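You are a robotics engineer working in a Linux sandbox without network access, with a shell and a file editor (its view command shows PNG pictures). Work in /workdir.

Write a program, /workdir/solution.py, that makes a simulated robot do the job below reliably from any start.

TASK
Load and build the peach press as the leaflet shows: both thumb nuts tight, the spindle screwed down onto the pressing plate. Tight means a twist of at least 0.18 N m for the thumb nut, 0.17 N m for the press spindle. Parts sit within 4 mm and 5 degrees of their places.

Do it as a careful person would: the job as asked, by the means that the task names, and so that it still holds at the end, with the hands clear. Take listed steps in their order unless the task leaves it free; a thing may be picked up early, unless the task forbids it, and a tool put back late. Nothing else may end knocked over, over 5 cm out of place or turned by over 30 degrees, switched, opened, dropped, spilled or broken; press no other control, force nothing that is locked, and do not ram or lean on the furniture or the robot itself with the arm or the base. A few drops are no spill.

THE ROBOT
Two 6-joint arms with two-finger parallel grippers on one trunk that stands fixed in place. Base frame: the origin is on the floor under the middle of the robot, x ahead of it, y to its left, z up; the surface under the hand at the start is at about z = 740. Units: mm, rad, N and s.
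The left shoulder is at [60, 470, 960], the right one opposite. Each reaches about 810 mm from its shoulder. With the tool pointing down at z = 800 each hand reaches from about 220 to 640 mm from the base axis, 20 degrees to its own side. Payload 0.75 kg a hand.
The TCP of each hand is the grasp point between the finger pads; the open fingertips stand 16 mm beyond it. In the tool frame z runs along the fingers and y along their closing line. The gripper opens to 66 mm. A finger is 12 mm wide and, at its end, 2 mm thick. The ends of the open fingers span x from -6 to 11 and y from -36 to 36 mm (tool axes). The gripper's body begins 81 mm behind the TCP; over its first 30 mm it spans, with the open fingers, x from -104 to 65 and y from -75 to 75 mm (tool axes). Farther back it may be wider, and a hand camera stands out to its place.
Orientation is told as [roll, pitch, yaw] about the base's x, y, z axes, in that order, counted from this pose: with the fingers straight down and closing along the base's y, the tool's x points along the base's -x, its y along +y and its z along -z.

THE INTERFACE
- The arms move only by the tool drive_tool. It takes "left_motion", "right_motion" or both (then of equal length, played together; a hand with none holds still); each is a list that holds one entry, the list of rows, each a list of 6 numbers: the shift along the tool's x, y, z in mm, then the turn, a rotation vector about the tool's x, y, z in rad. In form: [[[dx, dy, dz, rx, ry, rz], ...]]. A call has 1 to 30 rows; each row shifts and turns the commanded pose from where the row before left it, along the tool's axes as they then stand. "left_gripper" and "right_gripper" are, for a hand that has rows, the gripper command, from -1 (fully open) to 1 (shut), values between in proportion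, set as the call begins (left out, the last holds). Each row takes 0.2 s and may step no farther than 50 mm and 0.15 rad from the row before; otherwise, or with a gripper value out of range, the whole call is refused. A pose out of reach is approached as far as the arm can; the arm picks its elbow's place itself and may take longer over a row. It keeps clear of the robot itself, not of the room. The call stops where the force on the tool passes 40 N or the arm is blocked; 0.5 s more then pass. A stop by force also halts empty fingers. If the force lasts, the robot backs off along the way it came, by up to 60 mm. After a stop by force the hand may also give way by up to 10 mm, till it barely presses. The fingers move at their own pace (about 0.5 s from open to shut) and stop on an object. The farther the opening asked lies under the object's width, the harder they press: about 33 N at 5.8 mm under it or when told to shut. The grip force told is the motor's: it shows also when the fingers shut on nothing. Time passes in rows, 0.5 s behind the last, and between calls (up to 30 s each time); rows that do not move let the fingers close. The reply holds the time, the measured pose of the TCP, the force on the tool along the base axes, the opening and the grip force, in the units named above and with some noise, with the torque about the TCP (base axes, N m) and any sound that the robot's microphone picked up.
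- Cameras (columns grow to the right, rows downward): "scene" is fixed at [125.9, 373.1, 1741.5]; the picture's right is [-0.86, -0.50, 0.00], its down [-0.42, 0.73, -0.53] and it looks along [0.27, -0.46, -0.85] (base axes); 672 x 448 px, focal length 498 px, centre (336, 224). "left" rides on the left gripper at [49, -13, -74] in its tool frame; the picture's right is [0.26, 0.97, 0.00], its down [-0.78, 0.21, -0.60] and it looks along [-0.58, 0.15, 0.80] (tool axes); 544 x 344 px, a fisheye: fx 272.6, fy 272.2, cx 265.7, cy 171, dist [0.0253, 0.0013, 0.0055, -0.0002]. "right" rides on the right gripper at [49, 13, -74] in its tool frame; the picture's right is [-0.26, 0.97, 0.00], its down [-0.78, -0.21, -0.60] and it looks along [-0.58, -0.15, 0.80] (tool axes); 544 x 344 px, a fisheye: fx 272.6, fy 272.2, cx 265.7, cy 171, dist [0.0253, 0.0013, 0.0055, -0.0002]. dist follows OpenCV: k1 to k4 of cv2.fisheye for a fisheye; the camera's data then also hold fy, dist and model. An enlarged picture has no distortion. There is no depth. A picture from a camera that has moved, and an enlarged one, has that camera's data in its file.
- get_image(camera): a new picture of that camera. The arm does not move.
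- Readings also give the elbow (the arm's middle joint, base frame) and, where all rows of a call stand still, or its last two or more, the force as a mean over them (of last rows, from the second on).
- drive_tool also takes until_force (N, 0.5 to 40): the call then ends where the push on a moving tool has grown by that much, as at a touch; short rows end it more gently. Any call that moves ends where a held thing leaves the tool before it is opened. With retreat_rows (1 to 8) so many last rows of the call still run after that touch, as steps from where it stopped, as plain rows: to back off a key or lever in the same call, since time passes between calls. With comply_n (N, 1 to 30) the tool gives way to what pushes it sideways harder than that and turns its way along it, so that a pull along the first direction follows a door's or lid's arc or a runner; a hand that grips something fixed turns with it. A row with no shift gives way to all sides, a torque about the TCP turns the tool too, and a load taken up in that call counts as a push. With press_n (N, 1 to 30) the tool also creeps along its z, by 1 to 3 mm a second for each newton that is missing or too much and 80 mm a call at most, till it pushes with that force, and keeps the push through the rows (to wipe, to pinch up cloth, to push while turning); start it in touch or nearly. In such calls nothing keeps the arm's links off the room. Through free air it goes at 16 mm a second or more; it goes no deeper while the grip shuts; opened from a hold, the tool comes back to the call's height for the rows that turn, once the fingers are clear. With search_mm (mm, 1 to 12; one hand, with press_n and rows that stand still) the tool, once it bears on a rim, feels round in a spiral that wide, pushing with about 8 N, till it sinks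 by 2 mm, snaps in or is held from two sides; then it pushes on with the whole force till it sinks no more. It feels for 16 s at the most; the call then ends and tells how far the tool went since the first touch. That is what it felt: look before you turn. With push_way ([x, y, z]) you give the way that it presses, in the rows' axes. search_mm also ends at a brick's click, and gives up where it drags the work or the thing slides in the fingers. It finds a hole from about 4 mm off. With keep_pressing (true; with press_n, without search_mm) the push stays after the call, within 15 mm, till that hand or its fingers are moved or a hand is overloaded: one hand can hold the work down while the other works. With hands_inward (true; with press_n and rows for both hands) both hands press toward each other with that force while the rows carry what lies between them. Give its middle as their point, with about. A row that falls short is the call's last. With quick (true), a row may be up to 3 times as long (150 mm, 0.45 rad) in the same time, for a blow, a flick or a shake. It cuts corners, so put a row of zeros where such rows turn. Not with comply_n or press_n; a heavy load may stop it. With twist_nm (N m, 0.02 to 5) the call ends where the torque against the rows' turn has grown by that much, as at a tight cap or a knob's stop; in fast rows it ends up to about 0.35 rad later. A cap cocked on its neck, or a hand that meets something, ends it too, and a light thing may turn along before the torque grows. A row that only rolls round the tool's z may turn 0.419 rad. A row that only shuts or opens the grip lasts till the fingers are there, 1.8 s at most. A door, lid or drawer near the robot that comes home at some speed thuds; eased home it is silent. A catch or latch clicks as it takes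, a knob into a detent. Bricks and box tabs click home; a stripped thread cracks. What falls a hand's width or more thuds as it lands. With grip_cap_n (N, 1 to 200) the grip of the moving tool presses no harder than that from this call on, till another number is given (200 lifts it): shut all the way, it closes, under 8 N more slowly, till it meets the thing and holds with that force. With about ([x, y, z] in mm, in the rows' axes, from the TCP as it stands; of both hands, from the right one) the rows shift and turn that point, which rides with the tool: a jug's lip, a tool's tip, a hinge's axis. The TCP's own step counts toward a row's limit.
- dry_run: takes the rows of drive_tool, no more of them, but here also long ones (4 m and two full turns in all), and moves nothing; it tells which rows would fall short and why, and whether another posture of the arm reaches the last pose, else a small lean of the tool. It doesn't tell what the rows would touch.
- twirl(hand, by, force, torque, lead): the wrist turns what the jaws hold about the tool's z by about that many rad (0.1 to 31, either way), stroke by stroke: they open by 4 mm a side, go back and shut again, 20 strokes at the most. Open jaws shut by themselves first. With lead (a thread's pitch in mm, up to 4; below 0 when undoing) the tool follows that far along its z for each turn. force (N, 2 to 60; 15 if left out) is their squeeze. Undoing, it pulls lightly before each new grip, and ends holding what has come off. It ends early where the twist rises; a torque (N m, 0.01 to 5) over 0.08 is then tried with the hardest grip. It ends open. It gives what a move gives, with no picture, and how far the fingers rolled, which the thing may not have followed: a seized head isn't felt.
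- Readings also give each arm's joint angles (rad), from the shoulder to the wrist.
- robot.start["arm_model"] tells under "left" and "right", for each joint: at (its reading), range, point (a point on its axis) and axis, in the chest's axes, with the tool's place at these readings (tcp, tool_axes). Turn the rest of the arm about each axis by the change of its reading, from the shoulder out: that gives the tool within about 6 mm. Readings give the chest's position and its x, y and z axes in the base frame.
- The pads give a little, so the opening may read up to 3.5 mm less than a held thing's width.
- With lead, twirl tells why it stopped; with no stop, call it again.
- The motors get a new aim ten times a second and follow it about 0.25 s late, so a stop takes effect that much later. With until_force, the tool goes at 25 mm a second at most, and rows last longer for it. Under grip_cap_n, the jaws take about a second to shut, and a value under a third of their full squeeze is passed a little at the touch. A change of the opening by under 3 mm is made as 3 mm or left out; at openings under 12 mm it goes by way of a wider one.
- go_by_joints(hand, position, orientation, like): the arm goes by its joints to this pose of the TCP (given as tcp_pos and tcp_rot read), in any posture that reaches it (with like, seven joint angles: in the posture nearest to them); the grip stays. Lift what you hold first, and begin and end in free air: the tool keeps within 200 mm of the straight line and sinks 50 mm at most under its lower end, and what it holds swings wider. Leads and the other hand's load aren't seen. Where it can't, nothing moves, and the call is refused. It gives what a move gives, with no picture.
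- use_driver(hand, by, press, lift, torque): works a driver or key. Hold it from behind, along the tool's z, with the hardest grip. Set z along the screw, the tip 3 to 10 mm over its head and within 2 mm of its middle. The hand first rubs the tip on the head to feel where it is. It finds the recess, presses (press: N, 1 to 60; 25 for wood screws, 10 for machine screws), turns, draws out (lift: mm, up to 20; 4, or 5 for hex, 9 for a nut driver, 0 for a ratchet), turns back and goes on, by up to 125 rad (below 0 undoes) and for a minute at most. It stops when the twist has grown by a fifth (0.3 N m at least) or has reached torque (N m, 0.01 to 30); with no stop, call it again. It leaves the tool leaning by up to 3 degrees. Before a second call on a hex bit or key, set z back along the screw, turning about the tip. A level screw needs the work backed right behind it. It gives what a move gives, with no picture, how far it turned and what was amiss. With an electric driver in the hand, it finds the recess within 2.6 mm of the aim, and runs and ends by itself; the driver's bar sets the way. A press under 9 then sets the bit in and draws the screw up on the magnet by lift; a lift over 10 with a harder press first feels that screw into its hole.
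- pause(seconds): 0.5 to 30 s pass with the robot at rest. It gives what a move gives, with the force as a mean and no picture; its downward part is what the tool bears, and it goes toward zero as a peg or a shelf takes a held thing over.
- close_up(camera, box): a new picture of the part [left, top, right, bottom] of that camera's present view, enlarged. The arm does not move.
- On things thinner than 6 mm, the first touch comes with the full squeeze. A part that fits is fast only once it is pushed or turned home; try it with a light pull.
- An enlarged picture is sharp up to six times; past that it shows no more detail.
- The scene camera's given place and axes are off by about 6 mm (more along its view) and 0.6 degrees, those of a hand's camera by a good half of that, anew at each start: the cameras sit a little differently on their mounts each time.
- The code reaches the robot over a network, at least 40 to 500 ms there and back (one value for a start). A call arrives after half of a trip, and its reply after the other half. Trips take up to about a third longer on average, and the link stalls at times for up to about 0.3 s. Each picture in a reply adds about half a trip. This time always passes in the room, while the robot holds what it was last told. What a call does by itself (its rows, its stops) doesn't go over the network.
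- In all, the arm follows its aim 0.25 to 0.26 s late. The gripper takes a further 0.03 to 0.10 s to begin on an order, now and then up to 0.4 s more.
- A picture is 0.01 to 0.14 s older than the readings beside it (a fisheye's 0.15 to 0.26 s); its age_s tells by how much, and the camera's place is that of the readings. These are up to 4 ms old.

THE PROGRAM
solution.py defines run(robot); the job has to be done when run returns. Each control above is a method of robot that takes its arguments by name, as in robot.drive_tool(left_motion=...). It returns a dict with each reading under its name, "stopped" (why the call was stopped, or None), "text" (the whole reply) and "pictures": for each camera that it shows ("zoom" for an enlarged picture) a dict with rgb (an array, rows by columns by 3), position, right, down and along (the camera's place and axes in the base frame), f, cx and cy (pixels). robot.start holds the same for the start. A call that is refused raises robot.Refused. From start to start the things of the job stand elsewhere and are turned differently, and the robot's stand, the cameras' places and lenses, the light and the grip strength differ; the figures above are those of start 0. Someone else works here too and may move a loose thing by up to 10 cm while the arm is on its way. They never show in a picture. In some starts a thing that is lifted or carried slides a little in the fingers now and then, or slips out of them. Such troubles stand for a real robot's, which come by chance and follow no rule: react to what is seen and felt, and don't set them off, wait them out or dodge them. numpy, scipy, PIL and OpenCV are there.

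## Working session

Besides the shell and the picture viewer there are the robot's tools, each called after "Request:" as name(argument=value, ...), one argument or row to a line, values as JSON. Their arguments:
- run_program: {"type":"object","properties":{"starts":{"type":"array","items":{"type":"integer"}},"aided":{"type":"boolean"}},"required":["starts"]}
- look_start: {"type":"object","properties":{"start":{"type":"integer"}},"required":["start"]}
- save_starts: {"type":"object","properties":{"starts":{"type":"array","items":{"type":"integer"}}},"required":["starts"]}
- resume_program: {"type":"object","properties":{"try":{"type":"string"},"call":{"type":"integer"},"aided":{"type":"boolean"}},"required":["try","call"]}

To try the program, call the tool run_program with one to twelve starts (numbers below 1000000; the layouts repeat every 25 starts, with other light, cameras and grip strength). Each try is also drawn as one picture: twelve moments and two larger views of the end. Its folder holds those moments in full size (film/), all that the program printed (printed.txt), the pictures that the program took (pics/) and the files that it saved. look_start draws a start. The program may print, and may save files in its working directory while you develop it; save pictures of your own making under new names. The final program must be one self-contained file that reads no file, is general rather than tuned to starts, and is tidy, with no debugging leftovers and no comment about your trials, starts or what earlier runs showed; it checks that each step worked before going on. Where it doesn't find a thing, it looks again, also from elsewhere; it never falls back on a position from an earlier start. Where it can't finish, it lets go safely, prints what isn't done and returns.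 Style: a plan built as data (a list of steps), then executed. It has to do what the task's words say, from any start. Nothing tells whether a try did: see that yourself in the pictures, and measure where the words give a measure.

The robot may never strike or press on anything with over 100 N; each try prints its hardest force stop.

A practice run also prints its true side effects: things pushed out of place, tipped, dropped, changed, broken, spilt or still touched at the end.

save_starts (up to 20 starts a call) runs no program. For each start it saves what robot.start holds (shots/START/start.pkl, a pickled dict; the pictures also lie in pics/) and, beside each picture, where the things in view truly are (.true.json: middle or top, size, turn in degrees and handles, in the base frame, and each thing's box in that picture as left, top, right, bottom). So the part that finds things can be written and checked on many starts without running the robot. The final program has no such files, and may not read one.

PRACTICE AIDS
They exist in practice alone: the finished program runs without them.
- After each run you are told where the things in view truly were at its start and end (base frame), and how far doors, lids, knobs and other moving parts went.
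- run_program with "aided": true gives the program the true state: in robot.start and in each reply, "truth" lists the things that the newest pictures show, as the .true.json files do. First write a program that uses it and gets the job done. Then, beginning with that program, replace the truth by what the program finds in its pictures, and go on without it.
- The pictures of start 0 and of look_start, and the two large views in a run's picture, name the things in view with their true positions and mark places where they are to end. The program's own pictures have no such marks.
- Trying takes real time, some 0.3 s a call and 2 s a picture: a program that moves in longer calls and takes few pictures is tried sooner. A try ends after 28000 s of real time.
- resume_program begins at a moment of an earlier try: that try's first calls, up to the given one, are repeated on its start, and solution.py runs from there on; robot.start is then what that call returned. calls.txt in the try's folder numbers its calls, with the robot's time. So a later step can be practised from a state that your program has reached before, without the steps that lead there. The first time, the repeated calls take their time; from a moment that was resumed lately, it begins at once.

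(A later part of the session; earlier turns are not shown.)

```bash
cd /workdir && ls && diff -rq src tmp/src_065 && wc -l src/* && cat tmp/t81.py
```

```text
exp
pics
runs
shots
solution.py
src
start0
tmp
tools
   147 src/a_geometry.py
    62 src/b_parts.py
   255 src/b_shapes.py
    14 src/c_colours.py
   308 src/c_vision.py
   199 src/d_arm.py
   169 src/e_room.py
   276 src/f_finding.py
   129 src/g_grips.py
   696 src/h_builder.py
   297 src/i_job.py
  2552 total
import os;os.environ['OMP_NUM_THREADS']='1'
exec(open('/workdir/tools/dev.py').read())
import multiprocessing as mp
cv2.setNumThreads(1)
SH={k:v for k,v in globals().items() if isinstance(v,Shape)}
def N(v,s,o):return len(Sketch(v,SPINDLE,s.pose,o).edges)
def rev(v,s,o):
    c=shift(*carry(s.pose,np.array([[0,0,69.5]]))[0]);out=[]
    for g in (s.pose@shift(z=139)@DOWN,c@turn('z',np.pi)@invert(c)@s.pose):
        out.append(fit(v,SPINDLE,g,[2,2,2,.1,.1,.1],o,c))
    return out
def one(run):
    out=[]
    try:F=fits(run)
    except Exception:return out
    for i,f in enumerate(F):
        if f['name']=='SPINDLE' and f['who'] in('recheck','is_seated') and not(i+1<len(F) and F[i+1]['n']==f['n']):
            v=fit_view(f);o=[Thing('',SH[n],p) for n,p in f['others'] if n in SH]
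            s=fit(v,SPINDLE,f['pose'],[.5,.5,.5,.01,.01,.01],o);R=rev(v,s,o)
            r=max(R,key=lambda r:r.edges);B=rev(v,r,o)
            ang=np.arccos(unit(v.eye-carry(s.pose,np.array([[0,0,69.5]]))[0])@s.pose[:3,2])/DEG
            out.append((run,f['n'],f['who'],ang,[(x.edges,N(v,x,o),x.paint) for x in [s,*R,*B]]))
    return out
runs=sorted(f.split('/')[-2] for f in glob.glob('/workdir/runs/0[56]*/fits.pkl') if f.split('/')[-2]>'054')
with mp.Pool(2) as p:R=sum(p.map(one,runs),[])
pickle.dump(R,open('tmp/r81.pkl','wb'))
for run,n,who,ang,E in R:print(run[-8:],n,who[:3],'%3.0f'%ang,' '.join('%.2f/%d=%3.0f'%(e,k,(e-.45)*k) for e,k,p in E))
```

```bash
cd /workdir && cat src/f_finding.py
```

```text
# ---------------------------------------------------------------- finding things

SURVEYS = [[(380, 430, -8), (520, 400, 15), (480, 150, 20), (380, 150, -8)],
           [(340, 280, -14), (450, 520, 8), (580, 470, 28), (540, 260, 28), (420, 100, 12)],
           [(310, 480, -16), (440, 300, 0), (500, 200, 24), (340, 140, -14)]]
WHOLE_TABLE = (130, -820), (1020, 680)
LOADS = {DISH: (RING,), BOARD: (DRAIN, DIVIDER, PRESSER)}
SIGHTING_NOISE = np.array([0.4, 0.4, 0.4, 0.1 * DEG, 0.1 * DEG, 0.1 * DEG])


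def doubt(shape, across, wobble=None):
    """The spread for a fit of a lying thing whose place is known to about `across` mm."""
    wobble = shape.wobble if wobble is None else wobble
    turned = across / shape.radius if shape.symmetry or wobble > 0.02 else 0
    return [across, across, 0.7 + 40 * wobble, wobble, wobble, min(turned, 0.2)]


def extent(thing, margin):
    """Points around a thing, for a picture to hold."""
    points = carry(thing.pose, thing.shape.creases[::3, 0])
    return points + margin * unit(points - thing.middle)


def on_table(pose):
    return shift(*pose[:2, 3], TABLE) @ turn('z', heading(pose[:3, 0]))


def aligned(goal, pose, shape):
    """The goal, turned about its z as near to a pose as the shape's symmetry allows."""
    relative = invert(goal) @ pose
    angle = np.arctan2(relative[1, 0] - relative[0, 1], relative[0, 0] + relative[1, 1])
    return goal @ turn('z', angle - wrap(angle, shape.symmetry) if shape.symmetry else angle)


class Scout:
    """Finds the things in the arms' pictures, and calibrates the arms on the press base."""

    def __init__(self, arms, room, base):
        self.arms, self.room, self.base = arms, room, base
        self.sightings = []
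        self.misses = []    # where a hand came for a fallen thing and did not see it
        self.mirages = []   # where a shape seemed to be, but was not on a closer look

    def survey(self, stations):
        views = []
        for arm in self.arms:
            self.room.make_way(arm)
            for x, y, tilt in stations:
                tool = shift(x, y * np.sign(arm.shoulder[1]), 1090) @ pointing(0, tilt * DEG)
                self.room.travel(arm, arm.solve(tool))
                views.append(arm.look())
            self.room.park(arm)
            if arm.table_colour is None:
                arm.table_colour = table_colour(views[-len(stations):])
        return views

    def clashes(self, thing, pose):
        """Whether a thing in a pose would be where another is, or where it was seen not to be."""
        points = carry(pose, thing.shape.creases[:, 0])
        middle = carry(pose, thing.shape.middle[None])[0]
        depth = 3.5 if thing.shape in GRIPS else 7.0
        twins = [carry(self.base.pose @ solid.pose, thing.shape.middle[None])[0]
                 for solid in self.base.shape.solids if getattr(solid, 'shape', None) is thing.shape]
        twins += [place for shape, place in self.mirages if shape is thing.shape]
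        return (any(length(middle - twin) < 14 for twin in twins)
                or any((other.distance(points) < -depth).mean() > 0.06
                       or max(thing.shape.radius, other.shape.radius) < 70 and length(middle - other.middle) < 22
                       for other in self.room.others(thing)))

    def find(self, thing, views, area=WHOLE_TABLE, spread=None, raised=False):
        """Looks for a thing all over an area, on the table or `raised` on others; gives it a pose if it is there.

        With a `spread` of its own, for an arm not yet calibrated or a fallen thing, a single view has to do.
        """
        shape, others = thing.looks, self.room.others(thing)
        places, rests = self.room.resting_places(thing, *area, raised), thing.bare_rests if raised else thing.rests
        found = [(score, view, pose) for view in views for score, pose in likely_poses(view, shape, rests, places)]
        found = [entry for entry in sorted(found, key=lambda entry: -entry[0])
                 if raised or not self.clashes(thing, entry[2])]
        best, best_merit = None, 0.42
        for _, view, pose in found[:8]:
            first = fit(view, shape, pose, spread or doubt(shape, 2 + shape.radius / 18), others)
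            if (first.merit < 0.35 or self.clashes(thing, first.pose)
                    or shape in TRAYS and not view.shows(first.pose, shape, 0.45)
                    or raised and not self.room.bears(thing, first.pose)):
                continue
            merits = [first.merit]
            if not spread:
                witnesses = [other for other in views if other is not view and other.shows(first.pose, shape)]
                checks = [fit(other, shape, first.pose, doubt(shape, 2.5), others) for other in witnesses[:3]]
                merits += [check.merit for check in checks if check.share > 0.6]
            merit = (sum(merits) + 0.4) / (len(merits) + 1)
            if merit > best_merit:
                best, best_merit, thing.seen_from = first.pose, merit, view.eye
            if best_merit > 0.66:
                break
        if best is not None:
            thing.pose, thing.merit = best, best_merit
        return best is not None

    def confirm(self, thing):
        """Takes a closer look at a part that was not seen clearly; tells whether it is there."""
        if thing.merit > 0.52 or thing.shape not in GRIPS:
            return True
        arm = self.nearest_first(thing.middle)[0]
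        views = (self.look_down_on(arm, thing.middle, tilt, thing.shape.radius + 40, 330) for tilt in (0, 30 * DEG))
        merits = []
        for view in filter(None, views):
            seen = fit(view, thing.shape, thing.pose, doubt(thing.shape, 5), self.room.others(thing))
            merits.append(seen.near_merit)
            if seen.near_merit > 0.5:
                thing.pose, thing.seen_from = seen.pose, view.eye
                return True
        self.mirages += [(thing.shape, thing.middle)] * bool(merits)
        return not merits

    def find_all(self, views):
        """Looks for the things that have no pose yet, a tray first under its load; gives those still missing."""
        for thing in self.room.things:
            loads = [other.middle[:2] for other in self.room.others() if other.shape in LOADS.get(thing.shape, ())]
            for area in [(load - 110, load + 110) for load in loads] + [WHOLE_TABLE]:
                for _ in range(3):
                    if thing.pose is not None or not self.find(thing, views, area) or self.confirm(thing):
                        break
                    thing.pose = None
        return [thing for thing in self.room.things if thing.pose is None]

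    def find_table_edges(self, views):
        """Takes the table to begin where most of a line across the pictures shows wood."""
        def first_wooden(lines):
            wood = shown = 0
            for view in views:
                seen = carry(invert(view.pose), lines)
                free = view.sample(view.free, view.project(seen)) & (seen[..., 2] > 30)
                wood = wood + (free * view.sample(view.paint('wood'), view.project(seen))).sum(1, float)
                shown = shown + free.sum(1)
            return lines[np.argmax(np.minimum.accumulate((wood > 0.35 * shown)[::-1])[::-1] & (shown > 0)), 0]

        across, along = np.arange(0, 250, 4.0), np.linspace(0, 1, 80)
        self.room.front = first_wooden(shift(100 + across[:, None], 1000 * along - 500, TABLE)[..., :3, 3])[0]
        self.room.right = first_wooden(shift(300 + 500 * along, across[:, None] - 830, TABLE)[..., :3, 3])[1]

    def calibration_postures(self, arm, count):
        """Postures, as unlike each other as can be, from which the camera sees the base."""
        azimuth, tilt, spin, far = grid(np.arange(-180, 180, 20) * DEG, np.arange(0, 66, 13) * DEG,
                                        np.arange(-180, 180, 45) * DEG, [230, 300, 380, 460, 560])
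        tools = pointing(azimuth, tilt, spin)
        target = self.base.pose[:3, 3] + [0, 0, 40]
        tools[:, :3, 3] = target - (far[:, None] * (tools[:, :3, :3] @ [-0.16, 0, 0.99])
                                    + tools[:, :3, :3] @ arm.mount[:3, 3])
        joints = arm.solve(tools)
        good = (joint_margin(joints) > 0.05) & (joints[:, 4] > 0.4) & (tools[:, 2, 3] > 1030)
        good[good] = self.room.clearance(arm, joints[good]) > 22
        joints, far = joints[good], far[good]
        chosen = [far.argmin()]
        while len(chosen) < count:
            apart = length((joints[:, None] - joints[chosen]) * [1, 2, 1.5, 0.7, 1, 0.5]).min(1)
            chosen.append((apart / far ** 1.5).argmax())
        return sorted(joints[chosen], key=lambda posture: posture[5])

    def calibrate(self, arm):
        """Looks at the base from many sides to learn where the arm and its camera truly are."""
        good = 0
        for count in (8, 12):
            for joints in self.calibration_postures(arm, count):
                if not self.room.travel(arm, joints, must=False):
                    continue
                far = length(arm.tool()[:3, 3] - self.base.middle) + 80
                view = arm.look(extent(self.base, 15 + far * (0.04 if good > 1 else 0.12)))
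                seen = fit(view, self.base.shape, self.base.pose, [0.05 * far] * 3 + [0.05] * 3)
                if seen.merit > 0.5:
                    self.sightings.append((arm, view.joints, invert(view.pose) @ seen.pose))
                    self.solve_errors()
                    good += 1
            if good >= 6:
                arm.mount_doubt = 1.2
                return self.room.park(arm)
        raise Trouble(f'the {arm.side} camera did not see the press base clearly')

    def solve_errors(self):
        start = shift(*self.base.pose[:2, 3], TABLE) @ turn('z', heading(self.base.pose[:3, 0]))

        def misses(values):
            self.base.pose = start @ shift(*values[:2]) @ turn('z', values[2] / 100)
            parts = [values[3:]]
            for arm, errors in zip(self.arms, values[3:].reshape(2, -1)):
                arm.correct(errors)
                own = [sighting[1:] for sighting in self.sightings if sighting[0] is arm]
                if own:
                    joints, seen = map(np.array, zip(*own))
                    miss = step_of(invert(self.base.pose) @ arm.tool(joints) @ arm.mount @ seen)
                    parts.append((miss / SIGHTING_NOISE).ravel())
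            return np.concatenate(parts)

        first = np.concatenate([np.zeros(3)] + [arm.errors for arm in self.arms])
        misses(least_squares(misses, first, loss='soft_l1', f_scale=2, max_nfev=40).x)

    def nearest_first(self, point):
        return sorted(self.arms, key=lambda arm: length(arm.shoulder - point))

    def look_down_on(self, arm, point, tilt, radius=150, far=260):
        """A picture of all that lies around a point, or None if the arm can't take it."""
        toward = heading(point - arm.shoulder)
        tools = pointing(toward + np.array([0, 0.5, -0.5])[:, None], tilt + np.arange(0, 50, 8) * DEG).reshape(-1, 4, 4)
        tools[:, :3, 3] = point - far * tools[:, :3, 2]
        joints = arm.solve(tools)
        good = (joint_margin(joints) > 0.05) & (self.room.clearance(arm, joints) > 25)
        self.room.make_way(arm)
        if good.any() and self.room.travel(arm, joints[good.argmax()], must=False):
            return arm.look(point + around(radius, 0))
        return None

    def examine(self, thing):
        """Tells from a close picture which way up a fallen thing lies; False if it is not there after all."""
        shape, others, middle = thing.looks, self.room.others(thing), thing.middle
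        view = self.look_down_on(self.nearest_first(middle)[0], middle, 0, shape.radius + 25, 130 + shape.radius)
        if view is None:
            return True
        ground = max(carry(thing.pose, shape.creases[:, 0])[:, 2].min() - 3, TABLE)
        places = patch(shape, middle[:2] - 30, middle[:2] + 30, ground)
        guesses = [pose for rest in thing.bare_rests for _, pose in likely_poses(view, shape, [rest], places)[:2]]
        fits = [fit(view, shape, guess, [3, 3, 4, 0.12, 0.12, 0.12], others) for guess in guesses + [thing.pose]]
        best = max(fits, key=lambda seen: seen.near_merit + shape.detail * np.cos(lean(seen.pose)))
        if best.near_merit > 0.45:
            thing.pose, thing.seen_from = best.pose, view.eye
        return best.near_merit > 0.45

    def find_caught(self, thing):
        """Looks for a thing that left the fingers over the press right below, where it may have caught."""
        shape, others = thing.looks, self.room.others(thing)
        if not thing.fallen or self.base.distance(carry(thing.pose, shape.creases[:, 0])).min() > 45:
            return False
        view = self.look_down_on(self.nearest_first(thing.middle)[0], thing.middle, 0, shape.radius + 25, 150)
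        guesses = shift(z=[0, -14, -28, -42] if view else []) @ thing.pose
        fits = [fit(view, shape, guess, [4, 4, 5, 0.07, 0.07, 0.07], others) for guess in guesses]
        fits = [seen for seen in fits if seen.near_merit > 0.66 and self.room.bears(thing, seen.pose)]
        if fits:
            thing.pose, thing.seen_from = max(fits, key=lambda seen: seen.near_merit).pose, view.eye
        return bool(fits)

    def note_miss(self, thing):
        """Takes a place for a mirage when a hand has twice come there in vain."""
        if any(length(thing.middle - place) < 25 for place in self.misses):
            self.mirages.append((thing.shape, thing.middle))
        self.misses += [thing.middle] * thing.fallen

    def finds(self, thing):
        """Tells for each of ever wider ways to look for a thing whether it was found so."""
        yield self.find_caught(thing)
        point = np.r_[thing.middle[:2], TABLE]
        arm, near, leaning = self.nearest_first(point)[0], (point[:2] - 230, point[:2] + 230), [4, 4, 6, 0.2, 0.2, 0.1]
        views = []
        for tilt, radius, far in ((0, 150, 260), (20 * DEG, 260, 360)):
            views += filter(None, [self.look_down_on(arm, point, tilt, radius, far)])
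            yield self.find(thing, views[-1:], near)
        for raised in (True, False) if thing.shape in GRIPS else ():
            yield self.find(thing, views, near, leaning, raised)
        for stations in SURVEYS:
            yield self.find(thing, self.survey(stations)) and self.confirm(thing)

    def search(self, thing, lost=True):
        """Looks for a thing that is not where it was: around that place first, then all over the table."""
        if lost:
            print(f'{thing.name}: looking for it again')
        last_pose = thing.pose
        self.room.floor += 70
        try:
            if not any(found and (not thing.fallen or self.examine(thing)) for found in self.finds(thing)):
                thing.pose, self.mirages = last_pose, []
                raise Trouble(f'the {thing.name} is nowhere to be seen')
        finally:
            self.room.floor -= 70
        if thing.shape.symmetry == np.pi and not thing.fallen:
            thing.pose = aligned(thing.pose, last_pose, thing.shape)
        self.room.bed(thing)
```

```bash
cd /workdir && cat src/c_vision.py src/b_parts.py
```

```text
# ---------------------------------------------------------------- seeing

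DIRECTIONS = 8
#COLOURS


def distance_to(mask):
    return cv2.distanceTransform((~mask).astype(np.uint8), cv2.DIST_L2, 3).clip(0, 1000)


class View:
    """An enlarged picture from a hand camera, with the arm's state when it was taken."""

    def __init__(self, picture, arm):
        self.rgb, self.arm, self.opening = picture['rgb'], arm, arm.opening
        self.focal, self.centre = float(picture['f']), np.float32([picture['cx'], picture['cy']])
        self.size = np.array(self.rgb.shape[1::-1])
        self.joints, self.paints = arm.joints, {}

    @property
    def tool(self):
        return self.arm.tool(self.joints)

    @property
    def pose(self):
        return self.tool @ self.arm.mount

    @property
    def eye(self):
        return self.pose[:3, 3]

    def project(self, points):
        """The pixels of points in the camera's frame."""
        return points[..., :2] * (self.focal / np.maximum(points[..., 2:], 5.0)) + self.centre

    def sample(self, picture, pixels, *layer):
        column, row = ((pixels[..., i] + 0.5).clip(0, int(self.size[i]) - 1).astype(np.int32) for i in (0, 1))
        return picture[(*layer, row, column)]

    def shows(self, pose, shape, share=0.6):
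        seen = carry(invert(self.pose) @ pose, shape.creases[::5, 0])
        return (self.sample(self.free, self.project(seen)) & (seen[:, 2] > 20)).mean() > share

    @cached_property
    def free(self):
        """Where the picture is not covered by the fingers; its border counts as covered."""
        free = np.pad(np.ones(self.size[::-1] - 8, np.uint8), 4)
        for side in (-1, 1):
            corners = FINGER_CORNERS * [1, side, 1] + [0, side * self.opening / 2, 0]
            hull = cv2.convexHull(self.project(carry(invert(self.arm.mount), corners)).astype(np.int32))
            cv2.fillConvexPoly(free, hull, 0)
            cv2.polylines(free, [hull], True, 0, int(self.focal * self.arm.mount_doubt / 45) + 3)
        return free > 0

    @cached_property
    def tones(self):
        return cv2.GaussianBlur(np.log(self.rgb.astype(np.float32) + 50), (0, 0), 0.9)

    @cached_property
    def edge_gaps(self):
        """For each direction of edge, every pixel's distance to the nearest such edge."""
        smooth = cv2.GaussianBlur(self.tones, (0, 0), 0.7)
        dx, dy = cv2.Sobel(smooth, -1, 1, 0) / 8, cv2.Sobel(smooth, -1, 0, 1) / 8
        xx, xy, yy = (dx * dx).sum(2), (dx * dy).sum(2), (dy * dy).sum(2)
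        strength, angle = np.sqrt(xx + yy), np.arctan2(2 * xy, xx - yy) / 2
        faint = 1e4 * np.clip(3 * np.median(strength), 0.008, 0.02)
        across = [(1e4 * strength * part(angle)).astype(np.int16) for part in (np.cos, np.sin)]
        edges = cv2.Canny(*across, faint, 1.5 * faint, L2gradient=True) > 0
        return np.array([distance_to(edges & (np.abs(wrap(angle - way, np.pi)) < 0.33))
                         for way in np.arange(DIRECTIONS) * np.pi / DIRECTIONS], np.float16)

    @property
    def colours(self):
        """Redness, blueness and brightness, as logarithms."""
        red, green, blue = np.moveaxis(np.log(cv2.GaussianBlur(self.rgb, (0, 0), 1.0).astype(np.float32) + 4), 2, 0)
        return np.dstack([red - green, blue - green, np.maximum(red, green)])

    def edge_match(self, pixels, normals, width):
        """How close each pixel is to an edge across its normal, from 0 to 1."""
        ways = np.round(heading(normals) * (DIRECTIONS / np.pi)).astype(np.int32) % DIRECTIONS
        return np.maximum(1 - (self.sample(self.edge_gaps, pixels, ways).astype(np.float32) / width) ** 2, 0)

    def paint(self, name):
        """How well each pixel has a named colour, from 0 to 1."""
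        if name not in self.paints:
            low, high = np.array(COLOURS[name], np.float32).T
            colours = self.colours - self.arm.table_colour
            beyond = np.maximum(low - colours, colours - high) / np.float32([0.05, 0.08, 0.3])
            glare = 0.8 * (name in SHINY) * (self.rgb[..., :2].min(2) > 225)
            self.paints[name] = np.clip(1 - beyond.max(2), glare, 1).astype(np.float16)
        return self.paints[name]

    def nearest_edges(self, pixels, normals, reach):
        """How far along the normals the likeliest edges lie, and how strong they are."""
        offsets = np.arange(-reach - 1.5, reach + 1.6, 0.5)
        lines = pixels[:, None] + offsets[:, None] * normals[:, None]
        tones = sum(cv2.remap(self.tones, (lines + aside * normals[:, None, ::-1] * [1, -1]).astype(np.float32), None,
                              cv2.INTER_LINEAR, borderMode=cv2.BORDER_REPLICATE) for aside in (-1.5, 0, 1.5)) / 3
        slope, offsets = length(tones[:, 2:] - tones[:, :-2]), offsets[2:-2]
        before, peak, after = slope[:, :-2], slope[:, 1:-1], slope[:, 2:]
        merit = ((peak > before) & (peak >= after)) * np.minimum(peak, 0.09) * np.exp(-(offsets / reach) ** 2)
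        best = np.arange(len(pixels)), merit.argmax(1)
        fraction = (before - after)[best] / np.minimum((before - 2 * peak + after)[best], -1e-6)
        return offsets[best[1]] + 0.25 * np.clip(fraction, -1, 1), np.where(merit[best] > 0, peak[best], 0)


class Sketch:
    """The edges and coloured spots of a shape that a view should show with the shape near a pose."""

    def __init__(self, view, shape, pose, others=()):
        self.view, self.from_base = view, invert(view.pose)
        eye = view.eye
        local_eye = carry(invert(pose), eye[None])[0]

        def shown(points):
            world = carry(pose, points)
            seen = view.sample(view.free, view.project(carry(self.from_base, world)))
            for other in others:
                seen &= ~other.hides(world, eye)
            return seen

        edges = shape.outline(local_eye)
        seen = shown(edges[:, 0])
        self.edges, self.share = edges[seen], seen.sum() / max(len(seen), 1)
        self.spots = [(name, marks[shown(marks)]) for name, marks in shape.paints.items()]

    def pixels(self, poses, points):
        return self.view.project(carry(self.from_base @ poses, points))

    def lines(self, poses, every=1):
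        """The pixels of the edge points and the edges' normals there."""
        points, tangents = np.swapaxes(self.edges[::every], 0, 1)
        pixels = self.pixels(poses, points)
        return pixels, (self.pixels(poses, points + 0.1 * tangents) - pixels)[..., ::-1] * [-1, 1]

    def edge_score(self, poses, width, every=1):
        matches = self.view.edge_match(*self.lines(poses, every), width)
        return matches.sum(-1) / max(matches.shape[-1], 1)

    def paint_score(self, poses):
        scores = [self.view.sample(self.view.paint(name), self.pixels(poses, marks)).mean(-1, float)
                  for name, marks in self.spots if len(marks)]
        return np.mean(scores, 0) if scores else np.full(poses.shape[:-2], 0.5 if self.spots else 1.0)

    def match(self, pose, reach):
        """Pairs the edge points with edges in the picture; gives the weighted misses for any pose."""
        pixels, normals = self.lines(pose)
        normals = unit(normals)
        offsets, strength = self.view.nearest_edges(pixels, normals, reach)
        found = pixels + offsets[:, None] * normals
        weights = np.sqrt(np.clip((strength - 0.008) / 0.06, 0, 1))
        return lambda poses: ((self.pixels(poses, self.edges[:, 0]) - found) * normals).sum(-1) * weights


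@dataclass
class Fit:
    pose: np.ndarray
    edges: float = 0.0
    paint: float = 0.0
    share: float = 0.0

    @property
    def merit(self):
        return self.edges * (0.4 + 0.6 * self.paint) * min(1.0, 0.4 + self.share)

    @property
    def near_merit(self):
        """The merit from close by, where edges tell more and highlights may wash out the colour."""
        return self.edges * (0.8 + 0.2 * self.paint) * min(1.0, 0.6 + self.share)


def fit(view, shape, guess, spread, others=(), pivot=None):
    """The pose near a guess at which a shape best matches a view.

    `spread` is the doubt in the guess: three shifts and three turns along the axes of the frame `pivot`,
    which by default are the base's axes through the shape's middle.
    """
    pivot = shift(*carry(guess, shape.middle[None])[0]) if pivot is None else pivot
    spinning = 0.1 * np.abs(guess[:3, 2] @ pivot[:3, :3]) * (len(shape.spins) > 1)
    spread = np.maximum(np.maximum(spread, 1e-5), np.r_[0, 0, 0, spinning])
    return max((fit_from(view, shape, guess @ turn('z', spin * DEG), spread, others, pivot) for spin in shape.spins),
               key=lambda found: found.edges)


def fit_from(view, shape, guess, spread, others, pivot):
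    """A random search over ever smaller steps, then a least-squares match of the edges."""
    random = np.random.default_rng(0)

    def posed(steps):
        return pivot @ pose_of(steps * spread) @ invert(pivot) @ guess

    sketch = Sketch(view, shape, guess, others)
    if len(sketch.edges) < 16:
        return Fit(guess)
    marks = sketch.edges[:, 0]
    slope = (sketch.pixels(posed(1e-3 * np.eye(6)), marks) - sketch.pixels(guess, marks)) / 1e-3
    effect = np.einsum('inu,jnu->ij', slope, slope) / len(sketch.edges)
    blur = np.sqrt(np.trace(effect) / 3)
    steps = np.vstack([np.zeros(6), random.normal(size=(int(np.clip(300 * blur, 600, 5000)), 6))])
    while blur > 0.8:
        poses = posed(steps)
        merit = (sketch.edge_score(poses, 1.5 + 0.35 * blur, len(sketch.edges) // (60 if blur > 4 else 140) + 1)
                 + 0.7 * sketch.paint_score(poses) - 0.004 * (steps ** 2).sum(1))
        parents = steps[np.argsort(-merit)[:30]]
        if blur > 5:
            sketch = Sketch(view, shape, posed(parents[0]), others)
            if len(sketch.edges) < 16:
                return Fit(guess)
        blur *= 0.7
        scatter = np.linalg.cholesky(np.linalg.inv(effect / (0.3 * blur) ** 2 + 6 * np.eye(6)))
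        steps = np.vstack([parents, np.repeat(parents, 18, 0) + random.normal(size=(540, 6)) @ scatter.T])
    step = steps[0]
    for reach in (3.5, 2.5, 2.0):
        sketch = Sketch(view, shape, posed(step), others)
        if len(sketch.edges) < 16:
            return Fit(guess)
        misses = sketch.match(posed(step), reach)
        for _ in range(4):
            miss = misses(posed(step))
            slope = (misses(posed(step + 1e-3 * np.eye(6))) - miss) / 1e-3
            weighted = slope * 0.5 / (1 + (miss / 0.6) ** 2)
            step = step - np.linalg.solve(weighted @ slope.T + np.eye(6), weighted @ miss + step)
    pose = posed(step)
    return Fit(pose, sketch.edge_score(pose, 2.5), sketch.paint_score(pose), sketch.share)


def refit(view, shape, guess, near, wide, others=()):
    """A fit from close by: within the `near` spread, or within the `wide` one if that is clearly better."""
    first = fit(view, shape, guess, near, others)
    if first.near_merit > 0.66:
        return first
    second = fit(view, shape, guess, wide, others)
    return second if second.near_merit > first.near_merit + 0.06 else first


def fit_held(view, shape, guess, others):
    """A fit of the held thing, which may have slid along the pads and swung between them.

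    Only edges count here, as the hand shades the thing and is mirrored in it.
    """
    plain = replace(shape, paints={})
    best = fit(view, plain, guess, [1.5, 1.5, 1.5, 0.035, 0.035, 0.035], others, view.tool)
    for spread in ([4.5, 2, 4.5, 0.06, 0.2, 0.06], [7, 2, 7, 0.12, 0.45, 0.12]):
        slid = fit(view, plain, guess, spread, others, view.tool)
        best = slid if slid.edges > best.edges + 0.025 else best
        if best.edges > 0.6:
            break
    return best


def table_colour(views):
    """The colour of the wood as a camera shows it; other colours are told from it."""
    colours = np.vstack([view.colours[view.free][::23] for view in views])
    warmth = colours[:, 0] - colours[:, 1]
    return np.median(colours[(warmth > 0.2) & (warmth < 1.0) & (colours[:, 2] > 4.3)], 0)


def search_spacing(shape):
    return np.clip(shape.radius / 10, 2.0, 14.0)


def patch(shape, low, high, ground):
    """The places at which to try a shape on a level rectangle."""
    return np.array(grid(*(np.arange(a, b, search_spacing(shape)) for a, b in zip(low, high)), [ground])).T


def likely_poses(view, shape, rests, places):
    """The three poses at these places in which the colours and upper edges of a shape suit a view best."""
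    spacing = search_spacing(shape)
    to_camera = invert(view.pose)
    seen = carry(to_camera, places)
    margin = view.focal * (0.5 * shape.radius + 15) / np.maximum(seen[:, 2:], 20)
    inside = (seen[:, 2] > 30) & (np.abs(view.project(seen) - view.size / 2) < view.size / 2 + margin).all(1)
    for name, marks in shape.paints.items():
        reach = max(length(carry(rest, marks)).mean() for rest in rests) + 2 * spacing
        far = view.sample(distance_to(view.paint(name) > 0.5), view.project(seen))
        inside &= far * seen[:, 2] < view.focal * reach
    places, seen, found = places[inside], seen[inside].astype(np.float32), []

    def pixels(chosen, pose, points):
        return view.project(seen[chosen, None] + (carry(pose, points) @ to_camera[:3, :3].T).astype(np.float32))

    def mean(values, where):
        shown = view.sample(view.free, where)
        return (values * shown).sum(1, np.float32) / np.maximum(shown.sum(1), 0.45 * shown.shape[1])

    for rest in rests if len(places) else ():
        edges = shape.outline(carry(invert(rest), np.array([[0, 0, 3000.0]]))[0])
        points, tangents = np.swapaxes(edges[::len(edges) // 70 + 1], 0, 1)
        sweep = shape.symmetry or 2 * np.pi * (0.1 < lean(rest) < 3)
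        for pose in turn('z', np.arange(0, sweep + 1e-3, 1.3 * spacing / shape.radius)) @ rest:
            chosen, paint = np.arange(len(places)), np.ones(len(places))
            for name, marks in shape.paints.items():
                where = pixels(chosen, pose, marks)
                paint = paint * mean(view.sample(view.paint(name), where), where)
                best = np.argsort(-paint)[:300 if sweep else 4000]
                chosen, paint = chosen[best], paint[best]
            where = pixels(chosen, pose, points)
            normals = (pixels(chosen, pose, points + 0.3 * tangents) - where)[..., ::-1] * [-1, 1]
            width = 1 + 0.9 * spacing * view.focal / seen[chosen, 2:]
            score = mean(view.edge_match(where, normals, width), where) * (0.15 + 0.85 * paint)
            found += [(score[i], shift(*places[chosen[i]]) @ pose) for i in np.argsort(-score)[:6 if sweep else 80]]
    distinct = []
    for score, pose in sorted(found, key=lambda entry: -entry[0]):
        if len(distinct) < 3 and all(length(pose[:3, 3] - other[:3, 3]) > 4 * spacing for _, other in distinct):
            distinct.append((score, pose))
    return distinct
def around(radius, z, count=10):
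    angle = np.linspace(0, 2 * np.pi, count, endpoint=False)
    return np.c_[radius * np.cos(angle), radius * np.sin(angle), z + 0 * angle]


def spots(xs, ys, z):
    return np.array(grid(xs, ys, [z]), float).T


POST_X, BASE_TOP, RECESS_FLOOR, POST_TOP, STUD_TOP = 78.0, 17.0, 12.0, 115.0, 143.0
POSTS = (-POST_X, POST_X)
PEDESTAL, DISH_FLOOR = 20.0, 4.0

BASE = Shape([Block((-100, -65, 0), (100, 65, BASE_TOP),
                    [Bore((48.7, RECESS_FLOOR), (48.7, 16), (50, BASE_TOP), blind=True)])]
             + [Round((8, BASE_TOP), (8, POST_TOP), x=x) for x in POSTS]
             + [Round((4, POST_TOP), (4, STUD_TOP - 1), (3, STUD_TOP), x=x) for x in POSTS],
             paints={'green': spots((-94, -60, -20, 20, 60, 94), (-59, -30, 30, 59), BASE_TOP)}, symmetry=np.pi)
BARE_STUD = Shape([Round((8, -25), (8, -0.8), (7.2, 0)), Round((4, 0), (4, 26.5), (2.9, 28))])
STUD_END = Shape([Round((4, -7.5), (4, 3.5), (3, 4.5))])    # over the bar, counted from where a nut first rests
PAN = Shape([Round((46.5, 0), (55.7, 26.3), bores=[Bore((46.6, 4), (54.9, 26.3), blind=True)]),
             Round((4, 4), (4, 10), (2.5, 11.7))],
            paints={'grey': np.vstack([around(38, 5), around(18, 5, 5)])})
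DRAIN = Shape([Round((28, 0), (28, 7.6), bores=[Bore((4.6, 6.4), (5.8, 7.6))])],
              paints={'slate': np.vstack([around(26, 7.6), around(9, 7.6, 4)])},
              rests=[shift(z=PEDESTAL), shift()])
RING = Shape([Round((24.5, 0), (26.1, 8), (24.5, 16), bores=[Bore((9, 16))])], [circle(11.5, 16)],
             paints={'peach': np.vstack([around(21, 16), around(15, 16, 5)])},
             rests=[shift(z=DISH_FLOOR), shift()], falls=(90,))
DIVIDER = Shape([Round((28, 1), (28, 3.8), (27, 5))], paints={'white': np.vstack([around(23, 5), around(8, 5, 4)])},
                rests=[shift(z=PEDESTAL), shift()])
SLEEVE = Shape([Round((32.5, 0), (32.5, 65.6), bores=[Bore((29.5, 0), (29.5, 64.3), (31, 66))])], falls=(90,))
PRESSER = Shape([Round((28.1, 0), (28.1, 5.2), (26.7, 6.8)), Round((11, 6.8), (11, 34.1)),
                 Round((8.8, 34.1), (8.8, 37))],
                paints={'brown': around(20, 6.8), 'grey': around(4, 37, 4)},
                rests=[shift(z=PEDESTAL), shift()], falls=(120, 180))
BAR = Shape([Block((-94, -15, 0), (94, 15, 16), [Bore((5.4, 16), x=x) for x in POSTS] + [Bore((7.4, 16))])],
            [circle(12.4, 16)], paints={'green': spots((-89, -62, -42, -22, 22, 42, 62, 89), (-9, 9), 16)},
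            symmetry=np.pi, wobble=0.18, falls=(90, -90, 180))
NUT = Shape([Round((9, 0), (9, 5.4)), Round((15, 5.4), (15, 16.5), (14.5, 17), bores=[Bore((4.4, 16.3), (4.9, 17))])],
            paints={'brass': around(10, 17, 8)}, falls=(42, 90, 180), detail=-0.05)
SPINDLE = Shape([Round((3, 0), (4.4, 1.5), (4.4, 16)), Round((6, 16), (6, 61)), Knob(23.7, 1.1, 61, 78, 1.0)],
                paints={'red': np.vstack([around(19, 65, 7), around(19, 74, 7)])}, wobble=0.1, spins=(0, 15, 30, 45),
                rests=[shift(-50, 0, 3.5) @ turn('y', 71 * DEG), shift(-50, 0, 28) @ turn('y', 90 * DEG),
                       shift(z=78) @ DOWN])
DISH = Shape([Block((-80, -45, 0), (80, 45, DISH_FLOOR))]
             + [Block((-80, y, DISH_FLOOR), (80, y + 5, 7)) for y in (-45, 40)]
             + [Block((x, -45, DISH_FLOOR), (x + 5, 45, 7)) for x in (-80, 75)],
             paints={'grey': np.vstack([spots((-70, 0, 70), (-30, 0, 30), DISH_FLOOR)])}, symmetry=np.pi)
BOARD = Shape([Block((-125, -40, 0), (125, 40, 9))] + [Round((20, 9), (20, PEDESTAL), x=x) for x in (-85, 0, 85)],
              paints={'brown': spots((-119, -43, 43, 119), (-33, -20, 20, 33), 9)}, symmetry=np.pi)
REST = Shape([Block((-130, -25, 0), (130, 25, 5)), Block((80, -25, 5), (130, 25, 40), [Bore((7, 40), x=105)])]
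             + [Block((x - 4.7, -25, 5), (x + 4.7, 25, 15.3)) for x in (-80, 20)],
             paints={'brown': np.vstack([spots((-120, -95, -60, -30, 0, 45), (-17, 17), 5),
                                         spots((88, 122), (-17, 17), 40)])}, symmetry=2 * np.pi)
TRAYS = (DISH, BOARD, REST)
# The leaflet faces the robot to within 40 degrees.
LEAFLET = Shape([Block((-210, 0, -1), (210, 297, 0))], symmetry=80 * DEG, wobble=0.01,
                paints={'grey': spots(range(-200, 201, 40), (9, 50, 100, 160), 0),
                        'wood': np.vstack([spots(range(-200, 201, 40), [-10], 20), spots((-226, 226), (5, 20), 0)])},
                rests=[turn('z', -130 * DEG) @ turn('x', 63 * DEG)])
BEHIND_LEAFLET = Shape([Block((-215, 0, -500), (215, 297, -25))])
```

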